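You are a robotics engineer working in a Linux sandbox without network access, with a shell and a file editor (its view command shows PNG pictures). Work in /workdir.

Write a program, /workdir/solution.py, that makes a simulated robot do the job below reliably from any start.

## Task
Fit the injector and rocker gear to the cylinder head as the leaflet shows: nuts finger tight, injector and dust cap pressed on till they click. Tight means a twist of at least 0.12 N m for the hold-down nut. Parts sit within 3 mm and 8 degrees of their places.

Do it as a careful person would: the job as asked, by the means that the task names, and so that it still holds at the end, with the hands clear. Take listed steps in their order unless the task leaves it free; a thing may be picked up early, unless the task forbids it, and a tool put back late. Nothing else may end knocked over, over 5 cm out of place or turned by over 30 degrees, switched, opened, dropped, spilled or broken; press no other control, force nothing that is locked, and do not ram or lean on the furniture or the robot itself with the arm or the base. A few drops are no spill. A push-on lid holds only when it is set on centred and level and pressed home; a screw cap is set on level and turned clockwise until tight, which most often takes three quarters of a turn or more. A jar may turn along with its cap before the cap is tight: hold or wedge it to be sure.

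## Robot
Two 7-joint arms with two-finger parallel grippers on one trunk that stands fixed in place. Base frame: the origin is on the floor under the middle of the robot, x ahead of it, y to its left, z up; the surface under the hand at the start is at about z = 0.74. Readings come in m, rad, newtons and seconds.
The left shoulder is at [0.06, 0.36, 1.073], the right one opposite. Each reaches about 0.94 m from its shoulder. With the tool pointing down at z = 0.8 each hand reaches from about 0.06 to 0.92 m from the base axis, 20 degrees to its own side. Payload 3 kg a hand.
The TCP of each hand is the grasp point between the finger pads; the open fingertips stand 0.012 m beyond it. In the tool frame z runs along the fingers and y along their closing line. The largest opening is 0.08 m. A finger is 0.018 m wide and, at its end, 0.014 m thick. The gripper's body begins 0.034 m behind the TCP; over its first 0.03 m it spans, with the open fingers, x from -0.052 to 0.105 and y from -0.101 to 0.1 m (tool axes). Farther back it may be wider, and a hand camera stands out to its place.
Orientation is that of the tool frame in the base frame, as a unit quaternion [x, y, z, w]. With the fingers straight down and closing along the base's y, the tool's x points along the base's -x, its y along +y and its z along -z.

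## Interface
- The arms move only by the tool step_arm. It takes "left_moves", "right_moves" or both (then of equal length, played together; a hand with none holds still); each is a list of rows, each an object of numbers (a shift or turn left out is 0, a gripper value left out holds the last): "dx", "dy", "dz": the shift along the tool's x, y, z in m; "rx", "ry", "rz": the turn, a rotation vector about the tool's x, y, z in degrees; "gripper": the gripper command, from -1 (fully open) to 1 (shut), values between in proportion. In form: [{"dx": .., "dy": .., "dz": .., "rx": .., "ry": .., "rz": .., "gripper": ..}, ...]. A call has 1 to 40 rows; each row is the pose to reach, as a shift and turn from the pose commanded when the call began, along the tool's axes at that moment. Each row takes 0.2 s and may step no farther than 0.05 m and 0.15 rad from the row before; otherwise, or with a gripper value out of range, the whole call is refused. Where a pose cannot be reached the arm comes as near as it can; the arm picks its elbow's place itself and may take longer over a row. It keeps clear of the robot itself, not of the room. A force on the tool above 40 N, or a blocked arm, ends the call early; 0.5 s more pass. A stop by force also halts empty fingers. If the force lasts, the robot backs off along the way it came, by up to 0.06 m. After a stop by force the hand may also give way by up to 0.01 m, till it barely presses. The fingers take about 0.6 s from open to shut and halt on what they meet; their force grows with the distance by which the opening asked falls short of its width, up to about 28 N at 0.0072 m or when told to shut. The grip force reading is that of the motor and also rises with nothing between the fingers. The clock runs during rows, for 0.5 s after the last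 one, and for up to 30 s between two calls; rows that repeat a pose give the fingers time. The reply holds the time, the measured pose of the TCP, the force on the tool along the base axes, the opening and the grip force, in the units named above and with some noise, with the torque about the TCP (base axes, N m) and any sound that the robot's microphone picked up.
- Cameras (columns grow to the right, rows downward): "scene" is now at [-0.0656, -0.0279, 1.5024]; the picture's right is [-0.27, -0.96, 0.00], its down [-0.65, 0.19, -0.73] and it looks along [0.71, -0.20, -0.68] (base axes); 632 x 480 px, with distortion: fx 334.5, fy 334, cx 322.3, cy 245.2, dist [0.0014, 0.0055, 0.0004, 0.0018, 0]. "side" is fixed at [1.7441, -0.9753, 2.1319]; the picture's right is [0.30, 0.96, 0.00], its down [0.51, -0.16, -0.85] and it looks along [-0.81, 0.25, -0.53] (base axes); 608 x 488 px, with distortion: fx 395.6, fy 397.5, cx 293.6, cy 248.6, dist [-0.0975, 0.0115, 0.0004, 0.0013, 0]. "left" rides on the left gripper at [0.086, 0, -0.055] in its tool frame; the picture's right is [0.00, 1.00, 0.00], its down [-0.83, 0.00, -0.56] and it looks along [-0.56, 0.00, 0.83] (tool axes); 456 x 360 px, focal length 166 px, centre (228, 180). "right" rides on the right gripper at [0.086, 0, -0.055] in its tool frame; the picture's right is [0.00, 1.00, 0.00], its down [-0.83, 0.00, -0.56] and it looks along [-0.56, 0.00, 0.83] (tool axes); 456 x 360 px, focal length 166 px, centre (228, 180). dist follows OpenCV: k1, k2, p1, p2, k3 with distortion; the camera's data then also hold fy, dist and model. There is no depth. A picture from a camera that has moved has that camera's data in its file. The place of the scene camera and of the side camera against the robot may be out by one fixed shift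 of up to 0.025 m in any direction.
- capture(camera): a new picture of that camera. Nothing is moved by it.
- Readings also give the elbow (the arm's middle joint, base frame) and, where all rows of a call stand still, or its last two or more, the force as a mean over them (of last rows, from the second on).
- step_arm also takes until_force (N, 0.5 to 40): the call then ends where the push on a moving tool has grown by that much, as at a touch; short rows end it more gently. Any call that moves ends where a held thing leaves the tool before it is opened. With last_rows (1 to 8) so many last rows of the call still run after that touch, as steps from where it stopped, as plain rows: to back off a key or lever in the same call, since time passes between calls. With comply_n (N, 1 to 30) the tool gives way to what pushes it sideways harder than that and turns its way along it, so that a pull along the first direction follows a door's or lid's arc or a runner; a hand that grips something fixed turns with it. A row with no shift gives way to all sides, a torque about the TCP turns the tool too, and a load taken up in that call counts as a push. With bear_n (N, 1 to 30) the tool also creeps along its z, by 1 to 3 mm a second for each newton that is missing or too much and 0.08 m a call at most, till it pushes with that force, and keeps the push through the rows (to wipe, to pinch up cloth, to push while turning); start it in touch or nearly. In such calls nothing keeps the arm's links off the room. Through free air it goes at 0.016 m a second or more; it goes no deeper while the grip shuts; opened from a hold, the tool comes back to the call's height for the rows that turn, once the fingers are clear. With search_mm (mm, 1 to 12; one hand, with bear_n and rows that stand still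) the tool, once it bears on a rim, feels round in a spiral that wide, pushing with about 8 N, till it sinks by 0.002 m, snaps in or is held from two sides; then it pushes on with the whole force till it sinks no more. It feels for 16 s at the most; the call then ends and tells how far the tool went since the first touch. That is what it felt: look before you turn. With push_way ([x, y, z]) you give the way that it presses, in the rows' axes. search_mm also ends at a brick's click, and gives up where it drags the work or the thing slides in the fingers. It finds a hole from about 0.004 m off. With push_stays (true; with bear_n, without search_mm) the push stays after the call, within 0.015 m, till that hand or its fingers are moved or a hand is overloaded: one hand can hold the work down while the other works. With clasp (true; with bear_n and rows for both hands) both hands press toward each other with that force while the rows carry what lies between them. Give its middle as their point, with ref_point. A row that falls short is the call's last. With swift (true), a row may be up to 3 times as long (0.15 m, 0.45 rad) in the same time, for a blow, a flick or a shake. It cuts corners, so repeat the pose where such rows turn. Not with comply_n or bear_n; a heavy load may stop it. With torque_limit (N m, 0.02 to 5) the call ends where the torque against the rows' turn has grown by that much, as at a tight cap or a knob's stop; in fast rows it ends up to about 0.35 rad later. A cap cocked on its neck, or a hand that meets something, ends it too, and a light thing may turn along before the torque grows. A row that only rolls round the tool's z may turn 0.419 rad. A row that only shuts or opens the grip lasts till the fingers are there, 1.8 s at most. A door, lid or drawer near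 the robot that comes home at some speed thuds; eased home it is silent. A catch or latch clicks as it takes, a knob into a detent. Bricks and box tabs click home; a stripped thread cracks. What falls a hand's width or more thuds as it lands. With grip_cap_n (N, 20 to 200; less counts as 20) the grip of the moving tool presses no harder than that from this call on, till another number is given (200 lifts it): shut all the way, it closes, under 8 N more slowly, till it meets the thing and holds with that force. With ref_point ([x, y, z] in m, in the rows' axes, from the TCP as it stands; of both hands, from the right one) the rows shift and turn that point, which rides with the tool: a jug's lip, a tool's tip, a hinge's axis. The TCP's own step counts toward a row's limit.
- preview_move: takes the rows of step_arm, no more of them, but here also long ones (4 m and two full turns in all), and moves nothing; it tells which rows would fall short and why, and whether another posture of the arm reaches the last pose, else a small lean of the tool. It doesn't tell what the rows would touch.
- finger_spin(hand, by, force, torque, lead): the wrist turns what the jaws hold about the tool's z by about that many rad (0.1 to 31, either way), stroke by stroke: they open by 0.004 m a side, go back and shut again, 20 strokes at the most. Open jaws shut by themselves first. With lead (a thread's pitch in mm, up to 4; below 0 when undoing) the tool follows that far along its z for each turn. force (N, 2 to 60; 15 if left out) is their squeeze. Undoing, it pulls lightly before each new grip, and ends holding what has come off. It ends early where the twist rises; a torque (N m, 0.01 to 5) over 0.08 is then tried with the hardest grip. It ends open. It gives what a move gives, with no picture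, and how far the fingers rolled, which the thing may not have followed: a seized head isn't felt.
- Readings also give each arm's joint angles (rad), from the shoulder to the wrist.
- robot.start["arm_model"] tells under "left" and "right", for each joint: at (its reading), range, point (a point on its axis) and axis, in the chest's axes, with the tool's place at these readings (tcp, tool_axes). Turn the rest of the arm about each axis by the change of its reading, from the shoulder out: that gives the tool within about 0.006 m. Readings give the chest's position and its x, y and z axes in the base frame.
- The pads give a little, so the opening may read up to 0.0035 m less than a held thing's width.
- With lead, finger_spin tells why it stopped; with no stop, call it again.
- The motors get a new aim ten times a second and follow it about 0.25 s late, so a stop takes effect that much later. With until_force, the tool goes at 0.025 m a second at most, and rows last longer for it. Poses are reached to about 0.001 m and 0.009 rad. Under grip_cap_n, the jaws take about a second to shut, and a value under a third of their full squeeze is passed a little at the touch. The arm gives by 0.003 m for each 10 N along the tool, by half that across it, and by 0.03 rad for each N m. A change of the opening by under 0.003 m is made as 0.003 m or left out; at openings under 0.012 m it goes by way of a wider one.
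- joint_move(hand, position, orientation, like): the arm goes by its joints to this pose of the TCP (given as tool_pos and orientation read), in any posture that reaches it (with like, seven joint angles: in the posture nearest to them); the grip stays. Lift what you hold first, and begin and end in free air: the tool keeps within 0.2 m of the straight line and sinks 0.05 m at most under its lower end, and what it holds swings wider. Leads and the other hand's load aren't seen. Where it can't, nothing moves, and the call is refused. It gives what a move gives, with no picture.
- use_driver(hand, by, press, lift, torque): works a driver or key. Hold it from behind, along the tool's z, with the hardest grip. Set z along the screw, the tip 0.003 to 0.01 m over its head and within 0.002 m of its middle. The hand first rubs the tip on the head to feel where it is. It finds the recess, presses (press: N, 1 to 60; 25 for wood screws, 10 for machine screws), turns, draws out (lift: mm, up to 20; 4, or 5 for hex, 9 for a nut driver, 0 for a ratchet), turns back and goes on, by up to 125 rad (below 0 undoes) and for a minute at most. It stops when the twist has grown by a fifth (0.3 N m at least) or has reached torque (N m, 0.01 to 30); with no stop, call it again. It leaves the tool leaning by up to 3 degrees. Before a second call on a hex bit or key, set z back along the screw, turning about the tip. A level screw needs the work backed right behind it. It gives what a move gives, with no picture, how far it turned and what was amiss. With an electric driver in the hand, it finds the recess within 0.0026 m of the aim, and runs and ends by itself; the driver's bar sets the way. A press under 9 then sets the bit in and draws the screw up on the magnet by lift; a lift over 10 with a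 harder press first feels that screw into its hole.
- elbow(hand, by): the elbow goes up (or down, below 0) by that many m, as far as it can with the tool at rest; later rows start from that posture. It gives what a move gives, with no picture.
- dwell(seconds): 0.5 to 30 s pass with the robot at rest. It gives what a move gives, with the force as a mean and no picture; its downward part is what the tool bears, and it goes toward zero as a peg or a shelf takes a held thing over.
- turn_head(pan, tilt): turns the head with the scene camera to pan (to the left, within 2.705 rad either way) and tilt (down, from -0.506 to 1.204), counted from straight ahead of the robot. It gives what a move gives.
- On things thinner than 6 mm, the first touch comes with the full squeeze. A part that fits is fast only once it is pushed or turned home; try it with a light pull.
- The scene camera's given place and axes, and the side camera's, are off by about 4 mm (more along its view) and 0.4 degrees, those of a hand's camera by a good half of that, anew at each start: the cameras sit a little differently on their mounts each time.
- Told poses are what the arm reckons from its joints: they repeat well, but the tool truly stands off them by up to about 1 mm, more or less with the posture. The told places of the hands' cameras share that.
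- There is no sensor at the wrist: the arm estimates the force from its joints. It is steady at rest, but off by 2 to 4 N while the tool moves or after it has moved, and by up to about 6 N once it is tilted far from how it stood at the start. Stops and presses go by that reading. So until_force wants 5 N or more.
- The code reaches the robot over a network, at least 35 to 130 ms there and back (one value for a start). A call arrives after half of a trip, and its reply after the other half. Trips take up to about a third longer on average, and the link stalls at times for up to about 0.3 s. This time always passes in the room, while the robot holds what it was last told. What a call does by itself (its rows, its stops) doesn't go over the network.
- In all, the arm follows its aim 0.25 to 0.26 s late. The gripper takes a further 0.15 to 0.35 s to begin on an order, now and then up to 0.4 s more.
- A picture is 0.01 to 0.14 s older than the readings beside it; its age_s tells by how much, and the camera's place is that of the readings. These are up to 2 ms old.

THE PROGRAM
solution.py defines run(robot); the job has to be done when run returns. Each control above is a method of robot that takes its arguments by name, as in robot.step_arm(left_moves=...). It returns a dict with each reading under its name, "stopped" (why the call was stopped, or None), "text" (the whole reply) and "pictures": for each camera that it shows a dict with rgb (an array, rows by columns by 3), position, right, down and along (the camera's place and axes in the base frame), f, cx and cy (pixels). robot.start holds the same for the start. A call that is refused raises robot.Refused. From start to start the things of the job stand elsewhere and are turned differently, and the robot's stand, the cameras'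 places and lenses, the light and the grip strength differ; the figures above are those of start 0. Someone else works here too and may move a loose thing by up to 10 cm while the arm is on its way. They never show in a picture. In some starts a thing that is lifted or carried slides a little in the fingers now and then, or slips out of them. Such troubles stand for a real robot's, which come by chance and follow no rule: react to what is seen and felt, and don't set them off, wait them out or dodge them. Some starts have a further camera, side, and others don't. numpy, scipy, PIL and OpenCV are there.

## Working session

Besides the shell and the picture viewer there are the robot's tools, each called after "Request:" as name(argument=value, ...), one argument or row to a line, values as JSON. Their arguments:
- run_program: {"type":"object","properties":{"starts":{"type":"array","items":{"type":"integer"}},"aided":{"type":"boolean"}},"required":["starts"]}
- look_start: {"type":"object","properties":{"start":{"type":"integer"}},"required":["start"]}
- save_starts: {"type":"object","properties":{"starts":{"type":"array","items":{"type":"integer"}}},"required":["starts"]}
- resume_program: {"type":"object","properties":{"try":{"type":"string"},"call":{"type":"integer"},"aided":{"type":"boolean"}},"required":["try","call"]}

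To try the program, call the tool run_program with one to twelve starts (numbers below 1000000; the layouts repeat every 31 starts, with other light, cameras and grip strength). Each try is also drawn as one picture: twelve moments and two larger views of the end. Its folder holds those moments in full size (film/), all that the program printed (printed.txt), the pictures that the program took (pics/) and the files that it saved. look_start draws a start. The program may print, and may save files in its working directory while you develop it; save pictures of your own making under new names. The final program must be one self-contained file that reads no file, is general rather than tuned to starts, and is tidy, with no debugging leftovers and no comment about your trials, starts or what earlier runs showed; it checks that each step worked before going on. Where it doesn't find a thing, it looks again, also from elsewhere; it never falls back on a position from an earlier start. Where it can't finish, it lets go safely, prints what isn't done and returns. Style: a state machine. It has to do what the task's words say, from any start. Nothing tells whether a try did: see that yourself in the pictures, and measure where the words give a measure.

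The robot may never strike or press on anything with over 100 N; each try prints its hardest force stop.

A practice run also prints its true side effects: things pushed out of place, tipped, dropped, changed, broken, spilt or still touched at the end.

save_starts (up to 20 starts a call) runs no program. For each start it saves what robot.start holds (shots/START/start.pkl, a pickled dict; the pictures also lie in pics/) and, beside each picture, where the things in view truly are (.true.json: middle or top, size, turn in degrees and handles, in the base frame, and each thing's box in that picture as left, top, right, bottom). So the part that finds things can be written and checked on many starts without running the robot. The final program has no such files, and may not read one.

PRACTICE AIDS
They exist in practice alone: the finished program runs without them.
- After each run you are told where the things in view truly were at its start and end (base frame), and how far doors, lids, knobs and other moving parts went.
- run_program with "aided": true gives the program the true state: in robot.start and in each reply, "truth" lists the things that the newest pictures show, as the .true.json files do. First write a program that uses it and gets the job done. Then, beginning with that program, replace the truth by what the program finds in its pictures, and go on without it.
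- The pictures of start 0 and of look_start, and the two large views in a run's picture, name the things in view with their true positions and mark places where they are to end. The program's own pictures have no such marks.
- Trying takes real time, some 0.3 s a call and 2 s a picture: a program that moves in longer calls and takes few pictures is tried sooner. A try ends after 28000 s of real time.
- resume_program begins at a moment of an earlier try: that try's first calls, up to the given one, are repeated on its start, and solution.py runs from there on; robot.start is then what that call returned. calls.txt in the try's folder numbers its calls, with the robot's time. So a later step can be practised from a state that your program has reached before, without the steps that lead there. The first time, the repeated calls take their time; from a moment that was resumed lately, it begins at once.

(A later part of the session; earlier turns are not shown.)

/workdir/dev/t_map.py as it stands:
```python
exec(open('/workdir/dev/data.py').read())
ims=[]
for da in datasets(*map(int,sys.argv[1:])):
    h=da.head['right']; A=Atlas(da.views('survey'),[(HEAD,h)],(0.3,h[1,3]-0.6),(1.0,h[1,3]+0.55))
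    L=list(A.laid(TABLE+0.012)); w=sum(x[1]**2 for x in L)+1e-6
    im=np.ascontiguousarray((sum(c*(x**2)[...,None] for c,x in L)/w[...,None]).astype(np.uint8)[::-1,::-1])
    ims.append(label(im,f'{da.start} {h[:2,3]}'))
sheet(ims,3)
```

Request:
run_program(
  starts=[8,11,14,15,16,17,18,19,20,21],
  aided=true,
)

```text
start 8: the program ran to its end; ended at 130 s after 89 calls; force stops 0; side effects: none; picture: runs/012_start8/film.png
truly, at the start (base frame, m): injector clamp middle [0.524, 0.3, 0.751], turned 72.0 degrees; valve bridge middle [0.663, -0.181, 0.755], turned -16.0 degrees; long rocker arm middle [0.48, 0.067, 0.754], turned -156.0 degrees; valve bridge middle [0.788, -0.228, 0.747], turned 35.0 degrees; short rocker arm middle [0.497, -0.278, 0.763], turned 92.0 degrees; rocker pedestal middle [0.49, -0.134, 0.768], turned 153.0 degrees; new injector middle [0.69, 0.345, 0.831], turned -90.0 degrees; dust cap middle [0.591, 0.451, 0.748], turned 35.0 degrees; hold-down nut middle [0.668, 0.435, 0.747], turned -1.0 degrees; hold-down nut middle [0.499, 0.407, 0.747], turned 139.0 degrees; hold-down nut middle [0.408, 0.108, 0.747], turned -43.0 degrees; head kit board middle [0.578, -0.261, 0.749], turned -105.0 degrees
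truly, at the end (base frame, m): injector clamp middle [0.524, 0.3, 0.751], turned 72.0 degrees; valve bridge middle [0.663, -0.181, 0.755], turned -16.0 degrees; long rocker arm middle [0.48, 0.067, 0.754], turned -156.0 degrees; valve bridge middle [0.788, -0.228, 0.747], turned 35.0 degrees; short rocker arm middle [0.497, -0.278, 0.763], turned 92.0 degrees; rocker pedestal middle [0.49, -0.134, 0.768], turned 153.0 degrees; new injector middle [0.69, 0.345, 0.831], turned -90.0 degrees; dust cap middle [0.591, 0.451, 0.748], turned 35.0 degrees; hold-down nut middle [0.668, 0.435, 0.747], turned -1.0 degrees; hold-down nut middle [0.499, 0.407, 0.747], turned 139.0 degrees; hold-down nut middle [0.408, 0.108, 0.747], turned -43.0 degrees; head kit board middle [0.578, -0.261, 0.749], turned -105.0 degrees

start 11: the program ran to its end; ended at 141 s after 91 calls; force stops 0; side effects: none; picture: runs/012_start11/film.png
truly, at the start (base frame, m): injector clamp middle [0.769, 0.405, 0.746], turned -19.0 degrees; valve bridge middle [0.607, -0.318, 0.755], turned -59.0 degrees; long rocker arm middle [0.835, -0.147, 0.759], turned 66.0 degrees; valve bridge middle [0.457, -0.129, 0.747], turned 45.0 degrees; short rocker arm middle [0.723, -0.4, 0.755], turned 89.0 degrees; rocker pedestal middle [0.508, -0.229, 0.761], turned -90.0 degrees; new injector middle [0.666, 0.356, 0.831], turned -89.0 degrees; dust cap middle [0.433, 0.295, 0.748], turned -130.0 degrees; hold-down nut middle [0.789, 0.228, 0.747], turned 29.0 degrees; hold-down nut middle [0.46, 0.096, 0.747], turned 16.0 degrees; hold-down nut middle [0.654, 0.207, 0.754], turned -114.0 degrees; head kit board middle [0.697, -0.228, 0.749], turned -98.0 degrees; head kit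 board middle [0.618, 0.3, 0.788], turned -89.0 degrees
truly, at the end (base frame, m): injector clamp middle [0.769, 0.405, 0.746], turned -19.0 degrees; valve bridge middle [0.607, -0.318, 0.755], turned -59.0 degrees; long rocker arm middle [0.835, -0.147, 0.759], turned 66.0 degrees; valve bridge middle [0.457, -0.129, 0.747], turned 45.0 degrees; short rocker arm middle [0.723, -0.4, 0.755], turned 89.0 degrees; rocker pedestal middle [0.508, -0.229, 0.761], turned -90.0 degrees; new injector middle [0.666, 0.356, 0.831], turned -89.0 degrees; dust cap middle [0.433, 0.295, 0.748], turned -130.0 degrees; hold-down nut middle [0.789, 0.228, 0.747], turned 29.0 degrees; hold-down nut middle [0.46, 0.096, 0.747], turned 16.0 degrees; hold-down nut middle [0.654, 0.207, 0.754], turned -114.0 degrees; head kit board middle [0.697, -0.228, 0.749], turned -98.0 degrees; leaflet middle [0.927, 0.302, 0.873], turned -91.0 degrees

start 14: the program ran to its end; ended at 154 s after 95 calls; force stops 0; side effects: none; picture: runs/012_start14/film.png
truly, at the start (base frame, m): injector clamp middle [0.397, -0.146, 0.746], turned 144.0 degrees; valve bridge middle [0.421, -0.541, 0.747], turned 177.0 degrees; long rocker arm middle [0.84, -0.434, 0.754], turned 55.0 degrees; valve bridge middle [0.886, -0.574, 0.747], turned -11.0 degrees; short rocker arm middle [0.478, -0.335, 0.755], turned 166.0 degrees; rocker pedestal middle [0.551, -0.715, 0.767], turned 41.0 degrees; new injector middle [0.697, -0.004, 0.831], turned -89.0 degrees; dust cap middle [0.686, -0.173, 0.749], turned 2.0 degrees; hold-down nut middle [0.516, -0.105, 0.747], turned -112.0 degrees; hold-down nut middle [0.485, -0.436, 0.747], turned 89.0 degrees; head kit board middle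 [0.648, -0.06, 0.788], turned -89.0 degrees
truly, at the end (base frame, m): injector clamp middle [0.397, -0.146, 0.746], turned 144.0 degrees; valve bridge middle [0.421, -0.541, 0.747], turned 177.0 degrees; long rocker arm middle [0.84, -0.434, 0.754], turned 55.0 degrees; valve bridge middle [0.886, -0.574, 0.747], turned -11.0 degrees; short rocker arm middle [0.478, -0.335, 0.755], turned 166.0 degrees; rocker pedestal middle [0.551, -0.715, 0.767], turned 41.0 degrees; new injector middle [0.697, -0.004, 0.831], turned -89.0 degrees; dust cap middle [0.686, -0.173, 0.749], turned 2.0 degrees; hold-down nut middle [0.516, -0.105, 0.747], turned -112.0 degrees; hold-down nut middle [0.485, -0.436, 0.747], turned 89.0 degrees; head kit board middle [0.648, -0.06, 0.788], turned -89.0 degrees; leaflet middle [0.943, -0.002, 0.873], turned -87.0 degrees

start 15: the program ran to its end; ended at 147 s after 91 calls; force stops 0; side effects: none; picture: runs/012_start15/film.png
truly, at the start (base frame, m): injector clamp middle [0.77, 0.173, 0.754], turned 74.0 degrees; valve bridge middle [0.604, -0.508, 0.747], turned 45.0 degrees; long rocker arm middle [0.708, -0.229, 0.762], turned -109.0 degrees; valve bridge middle [0.718, -0.336, 0.755], turned 29.0 degrees; short rocker arm middle [0.546, -0.234, 0.755], turned 166.0 degrees; rocker pedestal middle [0.91, -0.328, 0.761], turned 145.0 degrees; new injector middle [0.811, 0.236, 0.831], turned -99.0 degrees; dust cap middle [0.557, 0.151, 0.748], turned -165.0 degrees; hold-down nut middle [0.728, 0.104, 0.754], turned -109.0 degrees; hold-down nut middle [0.562, -0.081, 0.747], turned -145.0 degrees; hold-down nut middle [0.554, 0.211, 0.747], turned 62.0 degrees; head kit board middle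 [0.667, -0.318, 0.749], turned -88.0 degrees; head kit board middle [0.753, 0.19, 0.788], turned -99.0 degrees
truly, at the end (base frame, m): injector clamp middle [0.77, 0.173, 0.754], turned 74.0 degrees; valve bridge middle [0.604, -0.508, 0.747], turned 45.0 degrees; long rocker arm middle [0.708, -0.229, 0.762], turned -109.0 degrees; valve bridge middle [0.718, -0.336, 0.755], turned 29.0 degrees; short rocker arm middle [0.546, -0.234, 0.755], turned 166.0 degrees; rocker pedestal middle [0.91, -0.328, 0.761], turned 145.0 degrees; new injector middle [0.811, 0.236, 0.831], turned -99.0 degrees; dust cap middle [0.557, 0.151, 0.748], turned -165.0 degrees; hold-down nut middle [0.562, -0.081, 0.747], turned -145.0 degrees; hold-down nut middle [0.554, 0.211, 0.747], turned 62.0 degrees; head kit board middle [0.667, -0.318, 0.749], turned -88.0 degrees; head kit board middle [0.753, 0.19, 0.788], turned -99.0 degrees

start 16: the program ran to its end; ended at 129 s after 92 calls; force stops 0; side effects: none; picture: runs/012_start16/film.png
truly, at the start (base frame, m): injector clamp middle [0.691, 0.198, 0.754], turned -149.0 degrees; valve bridge middle [0.652, -0.372, 0.755], turned -43.0 degrees; long rocker arm middle [0.589, -0.197, 0.762], turned -148.0 degrees; valve bridge middle [0.803, -0.442, 0.747], turned -40.0 degrees; short rocker arm middle [0.888, -0.244, 0.755], turned -153.0 degrees; rocker pedestal middle [0.385, -0.197, 0.761], turned -39.0 degrees; new injector middle [0.705, 0.312, 0.831], turned -83.0 degrees; dust cap middle [0.477, 0.063, 0.748], turned 70.0 degrees; hold-down nut middle [0.418, 0.138, 0.747], turned 115.0 degrees; hold-down nut middle [0.583, 0.314, 0.754], turned 19.0 degrees; hold-down nut middle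 [0.491, 0.157, 0.747], turned -83.0 degrees; head kit board middle [0.603, -0.265, 0.749], turned -90.0 degrees; head kit board middle [0.662, 0.252, 0.788], turned -83.0 degrees
truly, at the end (base frame, m): injector clamp middle [0.691, 0.198, 0.754], turned -149.0 degrees; valve bridge middle [0.652, -0.372, 0.755], turned -43.0 degrees; long rocker arm middle [0.589, -0.197, 0.762], turned -148.0 degrees; valve bridge middle [0.803, -0.442, 0.747], turned -40.0 degrees; short rocker arm middle [0.888, -0.244, 0.755], turned -153.0 degrees; rocker pedestal middle [0.385, -0.197, 0.761], turned -39.0 degrees; new injector middle [0.705, 0.312, 0.831], turned -83.0 degrees; dust cap middle [0.477, 0.063, 0.748], turned 70.0 degrees; hold-down nut middle [0.418, 0.138, 0.747], turned 115.0 degrees; hold-down nut middle [0.583, 0.314, 0.754], turned 19.0 degrees; hold-down nut middle [0.491, 0.157, 0.747], turned -83.0 degrees; head kit board middle [0.603, -0.265, 0.749], turned -90.0 degrees

start 17: the program ran to its end; ended at 141 s after 92 calls; force stops 0; side effects: none; picture: runs/012_start17/film.png
truly, at the start (base frame, m): injector clamp middle [0.562, -0.007, 0.75], turned -17.0 degrees; valve bridge middle [0.737, -0.564, 0.755], turned 35.0 degrees; long rocker arm middle [0.437, -0.617, 0.754], turned -60.0 degrees; valve bridge middle [0.694, -0.723, 0.755], turned -15.0 degrees; short rocker arm middle [0.833, -0.477, 0.755], turned 151.0 degrees; rocker pedestal middle [0.778, -0.77, 0.767], turned 83.0 degrees; new injector middle [0.726, -0.03, 0.831], turned -87.0 degrees; dust cap middle [0.708, -0.097, 0.755], turned 85.0 degrees; hold-down nut middle [0.731, -0.203, 0.749], turned -4.0 degrees; hold-down nut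 middle [0.444, -0.223, 0.747], turned 57.0 degrees; hold-down nut middle [0.806, -0.047, 0.747], turned 65.0 degrees; head kit board middle [0.679, -0.087, 0.788], turned -87.0 degrees
truly, at the end (base frame, m): injector clamp middle [0.562, -0.007, 0.75], turned -17.0 degrees; valve bridge middle [0.737, -0.564, 0.755], turned 35.0 degrees; long rocker arm middle [0.437, -0.617, 0.754], turned -60.0 degrees; valve bridge middle [0.694, -0.723, 0.755], turned -15.0 degrees; short rocker arm middle [0.833, -0.477, 0.755], turned 151.0 degrees; rocker pedestal middle [0.778, -0.77, 0.767], turned 83.0 degrees; new injector middle [0.726, -0.03, 0.831], turned -87.0 degrees; dust cap middle [0.708, -0.097, 0.755], turned 85.0 degrees; hold-down nut middle [0.731, -0.203, 0.749], turned -4.0 degrees; hold-down nut middle [0.444, -0.223, 0.747], turned 57.0 degrees; hold-down nut middle [0.806, -0.047, 0.747], turned 65.0 degrees; head kit board middle [0.679, -0.087, 0.788], turned -87.0 degrees; leaflet middle [0.96, -0.004, 0.873], turned -87.0 degrees; slimy water screen middle [0.64, 0.5, 0.752], turned -90.0 degrees

start 18: the program ran to its end; ended at 147 s after 92 calls; force stops 0; side effects: none; picture: runs/012_start18/film.png
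truly, at the start (base frame, m): injector clamp middle [0.569, 0.216, 0.752], turned -162.0 degrees; valve bridge middle [0.722, -0.342, 0.747], turned 48.0 degrees; long rocker arm middle [0.625, -0.068, 0.754], turned -171.0 degrees; valve bridge middle [0.867, -0.357, 0.755], turned -147.0 degrees; short rocker arm middle [0.602, -0.258, 0.755], turned -169.0 degrees; rocker pedestal middle [0.761, -0.499, 0.768], turned 44.0 degrees; new injector middle [0.723, 0.201, 0.831], turned -94.0 degrees; dust cap middle [0.56, -0.04, 0.748], turned -170.0 degrees; hold-down nut middle [0.565, 0.133, 0.751], turned -61.0 degrees; hold-down nut middle [0.641, 0.301, 0.747], turned -32.0 degrees; hold-down nut middle [0.655, 0.259, 0.751], turned -118.0 degrees; head kit board middle [0.669, 0.15, 0.788], turned -94.0 degrees
truly, at the end (base frame, m): injector clamp middle [0.569, 0.216, 0.752], turned -162.0 degrees; valve bridge middle [0.722, -0.342, 0.747], turned 48.0 degrees; long rocker arm middle [0.625, -0.068, 0.754], turned -171.0 degrees; short rocker arm middle [0.602, -0.258, 0.755], turned -169.0 degrees; rocker pedestal middle [0.761, -0.499, 0.768], turned 44.0 degrees; new injector middle [0.723, 0.201, 0.831], turned -94.0 degrees; dust cap middle [0.56, -0.04, 0.748], turned -170.0 degrees; hold-down nut middle [0.565, 0.133, 0.751], turned -61.0 degrees; hold-down nut middle [0.641, 0.301, 0.747], turned -32.0 degrees; hold-down nut middle [0.655, 0.259, 0.751], turned -118.0 degrees; head kit board middle [0.669, 0.15, 0.788], turned -94.0 degrees

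start 19: the program ran to its end; ended at 133 s after 89 calls; force stops 0; side effects: none; picture: runs/012_start19/film.png
truly, at the start (base frame, m): injector clamp middle [0.582, 0.313, 0.746], turned -51.0 degrees; valve bridge middle [0.697, -0.477, 0.755], turned 88.0 degrees; long rocker arm middle [0.631, -0.272, 0.764], turned 69.0 degrees; valve bridge middle [0.447, -0.482, 0.747], turned -88.0 degrees; short rocker arm middle [0.588, -0.58, 0.755], turned 92.0 degrees; rocker pedestal middle [0.556, -0.393, 0.769], turned -141.0 degrees; new injector middle [0.68, 0.179, 0.831], turned -96.0 degrees; dust cap middle [0.484, -0.057, 0.748], turned 177.0 degrees; hold-down nut middle [0.526, 0.157, 0.751], turned -86.0 degrees; hold-down nut middle [0.769, 0.101, 0.747], turned -14.0 degrees; hold-down nut middle [0.529, -0.113, 0.747], turned 94.0 degrees; head kit board middle [0.645, -0.375, 0.749], turned -90.0 degrees; head kit board middle [0.625, 0.13, 0.788], turned -96.0 degrees; leaflet middle [0.936, 0.164, 0.873], turned -94.0 degrees
truly, at the end (base frame, m): injector clamp middle [0.582, 0.313, 0.746], turned -51.0 degrees; valve bridge middle [0.697, -0.477, 0.755], turned 88.0 degrees; long rocker arm middle [0.631, -0.272, 0.764], turned 69.0 degrees; valve bridge middle [0.447, -0.482, 0.747], turned -88.0 degrees; short rocker arm middle [0.588, -0.58, 0.755], turned 92.0 degrees; rocker pedestal middle [0.556, -0.393, 0.769], turned -141.0 degrees; new injector middle [0.68, 0.179, 0.831], turned -96.0 degrees; dust cap middle [0.484, -0.057, 0.748], turned 177.0 degrees; hold-down nut middle [0.526, 0.157, 0.751], turned -86.0 degrees; hold-down nut middle [0.769, 0.101, 0.747], turned -14.0 degrees; hold-down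 nut middle [0.529, -0.113, 0.747], turned 94.0 degrees; head kit board middle [0.625, 0.13, 0.788], turned -96.0 degrees; head kit board middle [0.645, -0.375, 0.749], turned -90.0 degrees

start 20: the program ran to its end; ended at 133 s after 90 calls; force stops 0; side effects: none; picture: runs/012_start20/film.png
truly, at the start (base frame, m): injector clamp middle [0.655, 0.259, 0.746], turned -43.0 degrees; valve bridge middle [0.493, -0.253, 0.747], turned -50.0 degrees; long rocker arm middle [0.745, -0.373, 0.763], turned -17.0 degrees; valve bridge middle [0.561, -0.394, 0.747], turned 164.0 degrees; short rocker arm middle [0.506, -0.526, 0.755], turned 170.0 degrees; rocker pedestal middle [0.852, -0.543, 0.767], turned -175.0 degrees; new injector middle [0.74, 0.145, 0.831], turned -90.0 degrees; dust cap middle [0.631, 0.049, 0.755], turned -30.0 degrees; hold-down nut middle [0.637, 0.117, 0.754], turned 8.0 degrees; hold-down nut middle [0.815, 0.155, 0.747], turned -49.0 degrees; hold-down nut middle [0.435, 0.07, 0.747], turned 69.0 degrees; head kit board middle [0.69, 0.09, 0.788], turned -90.0 degrees; leaflet middle [0.958, 0.18, 0.873], turned -95.0 degrees
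truly, at the end (base frame, m): injector clamp middle [0.655, 0.259, 0.746], turned -43.0 degrees; valve bridge middle [0.493, -0.253, 0.747], turned -50.0 degrees; long rocker arm middle [0.745, -0.373, 0.763], turned -17.0 degrees; valve bridge middle [0.561, -0.394, 0.747], turned 164.0 degrees; short rocker arm middle [0.506, -0.526, 0.755], turned 170.0 degrees; rocker pedestal middle [0.852, -0.543, 0.767], turned -175.0 degrees; new injector middle [0.74, 0.145, 0.831], turned -90.0 degrees; hold-down nut middle [0.637, 0.117, 0.754], turned 8.0 degrees; hold-down nut middle [0.815, 0.155, 0.747], turned -49.0 degrees; hold-down nut middle [0.435, 0.07, 0.747], turned 69.0 degrees; head kit board middle [0.69, 0.09, 0.788], turned -90.0 degrees

start 21: the program ran to its end; ended at 137 s after 89 calls; force stops 0; side effects: none; picture: runs/012_start21/film.png
truly, at the start (base frame, m): injector clamp middle [0.581, 0.207, 0.754], turned -139.0 degrees; valve bridge middle [0.503, -0.514, 0.747], turned -149.0 degrees; long rocker arm middle [0.77, -0.325, 0.762], turned -147.0 degrees; valve bridge middle [0.731, -0.566, 0.752], turned 2.0 degrees; short rocker arm middle [0.525, -0.191, 0.755], turned 167.0 degrees; rocker pedestal middle [0.525, -0.397, 0.761], turned -63.0 degrees; new injector middle [0.712, 0.158, 0.831], turned -102.0 degrees; dust cap middle [0.68, -0.002, 0.749], turned -12.0 degrees; hold-down nut middle [0.576, 0.021, 0.751], turned -90.0 degrees; hold-down nut middle [0.659, -0.035, 0.747], turned 107.0 degrees; hold-down nut middle [0.795, 0.231, 0.747], turned -33.0 degrees; head kit board middle [0.652, 0.114, 0.788], turned -102.0 degrees; head kit board middle [0.695, -0.425, 0.749], turned -90.0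 degrees
truly, at the end (base frame, m): injector clamp middle [0.581, 0.207, 0.754], turned -139.0 degrees; valve bridge middle [0.503, -0.514, 0.747], turned -149.0 degrees; long rocker arm middle [0.77, -0.325, 0.762], turned -147.0 degrees; valve bridge middle [0.731, -0.566, 0.752], turned 2.0 degrees; short rocker arm middle [0.525, -0.191, 0.755], turned 167.0 degrees; rocker pedestal middle [0.525, -0.397, 0.761], turned -63.0 degrees; new injector middle [0.712, 0.158, 0.831], turned -102.0 degrees; dust cap middle [0.68, -0.002, 0.749], turned -12.0 degrees; hold-down nut middle [0.576, 0.021, 0.751], turned -90.0 degrees; hold-down nut middle [0.659, -0.035, 0.747], turned 107.0 degrees; hold-down nut middle [0.795, 0.231, 0.747], turned -33.0 degrees; head kit board middle [0.652, 0.114, 0.788], turned -102.0 degrees; leaflet middle [0.961, 0.161, 0.873], turned -81.0 degrees
```

Request:
run_program(
  starts=[22,23,24,25,26,27,28,29,30],
  aided=true,
)

```text
start 22: the program ran to its end; ended at 137 s after 89 calls; force stops 0; side effects: none; picture: runs/013_start22/film.png
truly, at the start (base frame, m): injector clamp middle [0.602, 0.32, 0.754], turned -169.0 degrees; valve bridge middle [0.817, -0.157, 0.747], turned 92.0 degrees; long rocker arm middle [0.667, -0.25, 0.763], turned -90.0 degrees; valve bridge middle [0.482, -0.417, 0.747], turned 176.0 degrees; short rocker arm middle [0.449, -0.186, 0.755], turned -125.0 degrees; rocker pedestal middle [0.766, -0.39, 0.767], turned 38.0 degrees; new injector middle [0.693, 0.284, 0.831], turned -88.0 degrees; dust cap middle [0.502, 0.077, 0.748], turned -12.0 degrees; hold-down nut middle [0.493, 0.235, 0.747], turned 169.0 degrees; hold-down nut middle [0.81, -0.051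, 0.747], turned 68.0 degrees; hold-down nut middle [0.66, 0.119, 0.75], turned -178.0 degrees; head kit board middle [0.645, 0.228, 0.788], turned -88.0 degrees; leaflet middle [0.921, 0.249, 0.873], turned -87.0 degrees
truly, at the end (base frame, m): injector clamp middle [0.602, 0.32, 0.754], turned -169.0 degrees; valve bridge middle [0.817, -0.157, 0.747], turned 92.0 degrees; long rocker arm middle [0.667, -0.25, 0.763], turned -90.0 degrees; valve bridge middle [0.482, -0.417, 0.747], turned 176.0 degrees; short rocker arm middle [0.449, -0.186, 0.755], turned -125.0 degrees; rocker pedestal middle [0.766, -0.39, 0.767], turned 38.0 degrees; new injector middle [0.693, 0.284, 0.831], turned -88.0 degrees; dust cap middle [0.502, 0.077, 0.748], turned -12.0 degrees; hold-down nut middle [0.493, 0.235, 0.747], turned 169.0 degrees; hold-down nut middle [0.66, 0.119, 0.75], turned -178.0 degrees; head kit board middle [0.645, 0.228, 0.788], turned -88.0 degrees; leaflet middle [0.921, 0.249, 0.873], turned -87.0 degrees

start 23: the program ran to its end; ended at 139 s after 89 calls; force stops 0; side effects: none; picture: runs/013_start23/film.png
truly, at the start (base frame, m): injector clamp middle [0.595, 0.237, 0.746], turned -133.0 degrees; valve bridge middle [0.767, -0.449, 0.755], turned 135.0 degrees; long rocker arm middle [0.828, -0.27, 0.754], turned -47.0 degrees; valve bridge middle [0.837, -0.55, 0.751], turned -125.0 degrees; short rocker arm middle [0.499, -0.343, 0.755], turned -133.0 degrees; rocker pedestal middle [0.698, -0.584, 0.767], turned -68.0 degrees; new injector middle [0.69, 0.145, 0.831], turned -90.0 degrees; dust cap middle [0.532, 0.099, 0.749], turned 73.0 degrees; hold-down nut middle [0.701, 0.241, 0.747], turned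 119.0 degrees; hold-down nut middle [0.444, -0.043, 0.747], turned 162.0 degrees; hold-down nut middle [0.731, 0.103, 0.754], turned -121.0 degrees; head kit board middle [0.64, 0.09, 0.788], turned -90.0 degrees
truly, at the end (base frame, m): injector clamp middle [0.595, 0.237, 0.746], turned -133.0 degrees; valve bridge middle [0.767, -0.449, 0.755], turned 135.0 degrees; long rocker arm middle [0.828, -0.27, 0.754], turned -47.0 degrees; valve bridge middle [0.837, -0.55, 0.751], turned -125.0 degrees; short rocker arm middle [0.499, -0.343, 0.755], turned -133.0 degrees; rocker pedestal middle [0.698, -0.584, 0.767], turned -68.0 degrees; new injector middle [0.69, 0.145, 0.831], turned -90.0 degrees; dust cap middle [0.532, 0.099, 0.749], turned 73.0 degrees; hold-down nut middle [0.701, 0.241, 0.747], turned 119.0 degrees; hold-down nut middle [0.444, -0.043, 0.747], turned 162.0 degrees; hold-down nut middle [0.731, 0.103, 0.754], turned -121.0 degrees; head kit board middle [0.697, -0.442, 0.749], turned -79.0 degrees; head kit board middle [0.64, 0.09, 0.788], turned -90.0 degrees; leaflet middle [1.276, -0.16, 0.873], turned 90.0 degrees; leaflet middle [0.928, 0.195, 0.873], turned -93.0 degrees

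start 24: the program ran to its end; ended at 141 s after 93 calls; force stops 0; side effects: none; picture: runs/013_start24/film.png
truly, at the start (base frame, m): injector clamp middle [0.665, 0.013, 0.754], turned -64.0 degrees; valve bridge middle [0.771, -0.339, 0.747], turned -22.0 degrees; long rocker arm middle [0.448, -0.274, 0.754], turned -65.0 degrees; valve bridge middle [0.422, -0.462, 0.747], turned -87.0 degrees; short rocker arm middle [0.453, -0.383, 0.755], turned -73.0 degrees; rocker pedestal middle [0.495, -0.574, 0.761], turned 104.0 degrees; new injector middle [0.619, 0.145, 0.831], turned -81.0 degrees; dust cap middle [0.494, 0.045, 0.755], turned 50.0 degrees; hold-down nut middle [0.491, -0.102, 0.747], turned 144.0 degrees; hold-down nut middle [0.491, -0.164, 0.747], turned -161.0 degrees; hold-down nut middle [0.57, 0.27, 0.747], turned -115.0 degrees; head kit board middle [0.645, -0.425, 0.749], turned -90.0 degrees; leaflet middle [0.868, 0.198, 0.873], turned -82.0 degrees; head kit board middle [0.578, 0.083, 0.788], turned -81.0 degrees
truly, at the end (base frame, m): injector clamp middle [0.665, 0.013, 0.754], turned -64.0 degrees; valve bridge middle [0.771, -0.339, 0.747], turned -22.0 degrees; long rocker arm middle [0.448, -0.274, 0.754], turned -65.0 degrees; valve bridge middle [0.422, -0.462, 0.747], turned -87.0 degrees; short rocker arm middle [0.453, -0.383, 0.755], turned -73.0 degrees; rocker pedestal middle [0.487, -0.514, 0.761], turned 102.0 degrees; new injector middle [0.619, 0.145, 0.831], turned -81.0 degrees; dust cap middle [0.494, 0.045, 0.755], turned 50.0 degrees; hold-down nut middle [0.491, -0.102, 0.747], turned 144.0 degrees; hold-down nut middle [0.491, -0.164, 0.747], turned -161.0 degrees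; hold-down nut middle [0.57, 0.27, 0.747], turned -115.0 degrees; head kit board middle [0.578, 0.083, 0.788], turned -81.0 degrees; leaflet middle [0.868, 0.198, 0.873], turned -82.0 degrees

start 25: the program ran to its end; ended at 141 s after 91 calls; force stops 0; side effects: none; picture: runs/013_start25/film.png
truly, at the start (base frame, m): injector clamp middle [0.641, 0.121, 0.754], turned 149.0 degrees; valve bridge middle [0.731, -0.284, 0.755], turned -100.0 degrees; long rocker arm middle [0.811, -0.386, 0.76], turned 77.0 degrees; valve bridge middle [0.547, -0.325, 0.747], turned -3.0 degrees; short rocker arm middle [0.865, -0.48, 0.755], turned 63.0 degrees; rocker pedestal middle [0.621, -0.484, 0.769], turned 15.0 degrees; new injector middle [0.74, 0.226, 0.831], turned -95.0 degrees; dust cap middle [0.723, 0.076, 0.755], turned 146.0 degrees; hold-down nut middle [0.491, 0.004, 0.747], turned 144.0 degrees; hold-down nut middle [0.442, -0.006, 0.747], turned 104.0 degrees; hold-down nut middle [0.724, 0.268, 0.754], turned 121.0 degrees; head kit board middle [0.686, 0.175, 0.788], turned -95.0 degrees; head kit board middle [0.713, -0.401, 0.749], turned -114.0 degrees
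truly, at the end (base frame, m): injector clamp middle [0.641, 0.121, 0.754], turned 149.0 degrees; valve bridge middle [0.731, -0.284, 0.755], turned -100.0 degrees; long rocker arm middle [0.811, -0.386, 0.76], turned 77.0 degrees; valve bridge middle [0.547, -0.325, 0.747], turned -3.0 degrees; short rocker arm middle [0.865, -0.48, 0.755], turned 63.0 degrees; rocker pedestal middle [0.621, -0.484, 0.769], turned 15.0 degrees; new injector middle [0.74, 0.226, 0.831], turned -95.0 degrees; dust cap middle [0.723, 0.076, 0.755], turned 146.0 degrees; hold-down nut middle [0.478, 0.053, 0.747], turned 139.0 degrees; hold-down nut middle [0.442, -0.006, 0.747], turned 104.0 degrees; hold-down nut middle [0.724, 0.268, 0.754], turned 121.0 degrees; head kit board middle [0.686, 0.175, 0.788], turned -95.0 degrees

start 26: the program ran to its end; ended at 142 s after 92 calls; force stops 0; side effects: none; picture: runs/013_start26/film.png
truly, at the start (base frame, m): injector clamp middle [0.759, 0.161, 0.746], turned 146.0 degrees; valve bridge middle [0.927, -0.211, 0.747], turned 83.0 degrees; long rocker arm middle [0.629, -0.303, 0.762], turned -36.0 degrees; valve bridge middle [0.548, -0.528, 0.747], turned 159.0 degrees; short rocker arm middle [0.411, -0.121, 0.755], turned -7.0 degrees; rocker pedestal middle [0.515, -0.421, 0.761], turned -64.0 degrees; new injector middle [0.647, 0.239, 0.831], turned -102.0 degrees; dust cap middle [0.784, 0.028, 0.748], turned -141.0 degrees; hold-down nut middle [0.694, 0.267, 0.754], turned 29.0 degrees; hold-down nut middle [0.494, -0.134, 0.747], turned -115.0 degrees; hold-down nut middle [0.564, 0.308, 0.751], turned -48.0 degrees; head kit board middle [0.586, 0.195, 0.788], turned -102.0 degrees
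truly, at the end (base frame, m): injector clamp middle [0.759, 0.161, 0.746], turned 146.0 degrees; valve bridge middle [0.927, -0.211, 0.747], turned 83.0 degrees; long rocker arm middle [0.629, -0.303, 0.762], turned -36.0 degrees; valve bridge middle [0.548, -0.528, 0.747], turned 159.0 degrees; short rocker arm middle [0.411, -0.121, 0.755], turned -7.0 degrees; rocker pedestal middle [0.515, -0.421, 0.761], turned -64.0 degrees; new injector middle [0.647, 0.239, 0.831], turned -102.0 degrees; dust cap middle [0.784, 0.028, 0.748], turned -141.0 degrees; hold-down nut middle [0.694, 0.267, 0.754], turned 29.0 degrees; hold-down nut middle [0.494, -0.134, 0.747], turned -115.0 degrees; hold-down nut middle [0.564, 0.308, 0.751], turned -48.0 degrees; head kit board middle [0.645, -0.325, 0.749], turned -90.0 degrees; head kit board middle [0.586, 0.195, 0.788], turned -102.0 degrees

start 27: the program ran to its end; ended at 145 s after 91 calls; force stops 0; side effects: none; picture: runs/013_start27/film.png
truly, at the start (base frame, m): injector clamp middle [0.678, 0.226, 0.754], turned -147.0 degrees; valve bridge middle [0.551, -0.025, 0.747], turned -51.0 degrees; long rocker arm middle [0.435, -0.145, 0.754], turned -12.0 degrees; valve bridge middle [0.885, -0.184, 0.747], turned 114.0 degrees; short rocker arm middle [0.749, -0.323, 0.763], turned -118.0 degrees; rocker pedestal middle [0.626, -0.337, 0.769], turned 75.0 degrees; new injector middle [0.706, 0.367, 0.831], turned -76.0 degrees; dust cap middle [0.819, 0.405, 0.748], turned 82.0 degrees; hold-down nut middle [0.667, 0.321, 0.754], turned 92.0 degrees; hold-down nut middle [0.565, 0.053, 0.747], turned 13.0 degrees; hold-down nut middle [0.748, 0.211, 0.751], turned -35.0 degrees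; head kit board middle [0.671, 0.302, 0.788], turned -76.0 degrees; head kit board middle [0.695, -0.225, 0.749], turned -90.0 degrees
truly, at the end (base frame, m): injector clamp middle [0.678, 0.226, 0.754], turned -147.0 degrees; valve bridge middle [0.551, -0.025, 0.747], turned -51.0 degrees; long rocker arm middle [0.435, -0.145, 0.754], turned -12.0 degrees; valve bridge middle [0.885, -0.184, 0.747], turned 114.0 degrees; short rocker arm middle [0.749, -0.323, 0.763], turned -118.0 degrees; rocker pedestal middle [0.626, -0.337, 0.769], turned 75.0 degrees; new injector middle [0.706, 0.367, 0.831], turned -76.0 degrees; dust cap middle [0.819, 0.405, 0.748], turned 82.0 degrees; hold-down nut middle [0.667, 0.321, 0.754], turned 92.0 degrees; hold-down nut middle [0.565, 0.053, 0.747], turned 13.0 degrees; head kit board middle [0.695, -0.225, 0.749], turned -90.0 degrees; head kit board middle [0.671, 0.302, 0.788], turned -76.0 degrees

start 28: the program ran to its end; ended at 131 s after 89 calls; force stops 0; side effects: none; picture: runs/013_start28/film.png
truly, at the start (base frame, m): injector clamp middle [0.522, 0.181, 0.746], turned -80.0 degrees; valve bridge middle [0.74, -0.532, 0.747], turned -124.0 degrees; long rocker arm middle [0.642, -0.275, 0.76], turned -147.0 degrees; valve bridge middle [0.81, -0.355, 0.755], turned 100.0 degrees; short rocker arm middle [0.555, -0.125, 0.755], turned -167.0 degrees; rocker pedestal middle [0.552, -0.472, 0.761], turned -31.0 degrees; new injector middle [0.756, 0.22, 0.831], turned -89.0 degrees; dust cap middle [0.605, 0.321, 0.748], turned 54.0 degrees; hold-down nut middle [0.718, 0.15, 0.754], turned 50.0 degrees; hold-down nut middle [0.544, 0.031, 0.747], turned -177.0 degrees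; hold-down nut middle [0.62, 0.175, 0.754], turned -125.0 degrees; head kit board middle [0.721, -0.32, 0.749], turned -91.0 degrees
truly, at the end (base frame, m): injector clamp middle [0.522, 0.181, 0.746], turned -80.0 degrees; valve bridge middle [0.74, -0.532, 0.747], turned -124.0 degrees; long rocker arm middle [0.642, -0.275, 0.76], turned -147.0 degrees; short rocker arm middle [0.555, -0.125, 0.755], turned -167.0 degrees; rocker pedestal middle [0.552, -0.472, 0.761], turned -31.0 degrees; new injector middle [0.756, 0.22, 0.831], turned -89.0 degrees; dust cap middle [0.605, 0.321, 0.748], turned 54.0 degrees; hold-down nut middle [0.718, 0.15, 0.754], turned 50.0 degrees; hold-down nut middle [0.544, 0.031, 0.747], turned -177.0 degrees; hold-down nut middle [0.62, 0.175, 0.754], turned -125.0 degrees; head kit board middle [0.721, -0.32, 0.749], turned -91.0 degrees; head kit board middle [0.707, 0.165, 0.788], turned -89.0 degrees

start 29: the program ran to its end; ended at 145 s after 90 calls; force stops 0; side effects: none; picture: runs/013_start29/film.png
truly, at the start (base frame, m): injector clamp middle [0.616, 0.294, 0.746], turned 112.0 degrees; valve bridge middle [0.778, -0.513, 0.753], turned -51.0 degrees; long rocker arm middle [0.457, -0.094, 0.754], turned 30.0 degrees; valve bridge middle [0.477, -0.276, 0.747], turned 166.0 degrees; short rocker arm middle [0.85, -0.461, 0.761], turned 71.0 degrees; rocker pedestal middle [0.889, -0.336, 0.767], turned -124.0 degrees; new injector middle [0.726, 0.181, 0.831], turned -95.0 degrees; dust cap middle [0.703, 0.106, 0.755], turned -87.0 degrees; hold-down nut middle [0.571, 0.058, 0.754], turned 147.0 degrees; hold-down nut middle [0.78, 0.202, 0.751], turned 129.0 degrees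; hold-down nut middle [0.5, 0.244, 0.747], turned 149.0 degrees; head kit board middle [0.671, 0.131, 0.788], turned -95.0 degrees
truly, at the end (base frame, m): injector clamp middle [0.616, 0.294, 0.746], turned 112.0 degrees; long rocker arm middle [0.457, -0.094, 0.754], turned 30.0 degrees; short rocker arm middle [0.85, -0.461, 0.761], turned 71.0 degrees; rocker pedestal middle [0.889, -0.336, 0.767], turned -124.0 degrees; new injector middle [0.726, 0.181, 0.831], turned -95.0 degrees; dust cap middle [0.703, 0.106, 0.755], turned -87.0 degrees; hold-down nut middle [0.571, 0.058, 0.754], turned 147.0 degrees; hold-down nut middle [0.78, 0.202, 0.751], turned 129.0 degrees; hold-down nut middle [0.5, 0.244, 0.747], turned 149.0 degrees; head kit board middle [0.671, 0.131, 0.788], turned -95.0 degrees; head kit board middle [0.759, -0.381, 0.749], turned -105.0 degrees

start 30: the program ran to its end; ended at 128 s after 90 calls; force stops 0; side effects: none; picture: runs/013_start30/film.png
truly, at the start (base frame, m): injector clamp middle [0.652, 0.057, 0.754], turned -173.0 degrees; valve bridge middle [0.728, -0.397, 0.755], turned -77.0 degrees; long rocker arm middle [0.439, -0.209, 0.754], turned -156.0 degrees; valve bridge middle [0.415, -0.331, 0.747], turned -121.0 degrees; short rocker arm middle [0.598, -0.392, 0.763], turned -95.0 degrees; rocker pedestal middle [0.675, -0.582, 0.761], turned -65.0 degrees; new injector middle [0.69, 0.195, 0.831], turned -90.0 degrees; dust cap middle [0.758, 0.101, 0.748], turned 169.0 degrees; hold-down nut middle [0.485, 0.122, 0.747], turned 135.0 degrees; hold-down nut middle [0.498, 0.167, 0.747], turned -18.0 degrees; hold-down nut middle [0.504, 0.008, 0.747], turned -27.0 degrees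; head kit board middle [0.651, -0.365, 0.749], turned -89.0 degrees; head kit board middle [0.64, 0.14, 0.788], turned -90.0 degrees
truly, at the end (base frame, m): injector clamp middle [0.652, 0.057, 0.754], turned -173.0 degrees; valve bridge middle [0.728, -0.397, 0.755], turned -77.0 degrees; long rocker arm middle [0.439, -0.209, 0.754], turned -156.0 degrees; valve bridge middle [0.415, -0.331, 0.747], turned -121.0 degrees; short rocker arm middle [0.598, -0.392, 0.763], turned -95.0 degrees; rocker pedestal middle [0.675, -0.582, 0.761], turned -65.0 degrees; new injector middle [0.69, 0.195, 0.831], turned -90.0 degrees; dust cap middle [0.758, 0.101, 0.748], turned 169.0 degrees; hold-down nut middle [0.485, 0.122, 0.747], turned 135.0 degrees; hold-down nut middle [0.498, 0.167, 0.747], turned -18.0 degrees; hold-down nut middle [0.504, 0.008, 0.747], turned -27.0 degrees; head kit board middle [0.651, -0.365, 0.749], turned -89.0 degrees; head kit board middle [0.64, 0.14, 0.788], turned -90.0 degrees
```

```bash
cd /workdir && mkdir -p view && python3 dev/t_map.py 10 14 17 19 23 29 && grep -h FAIL runs/01[23]*/log.txt | head; grep -h 'inf' runs/01[123]*/log.txt | head -20
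```

```text
vantage 8 nut left inf
```

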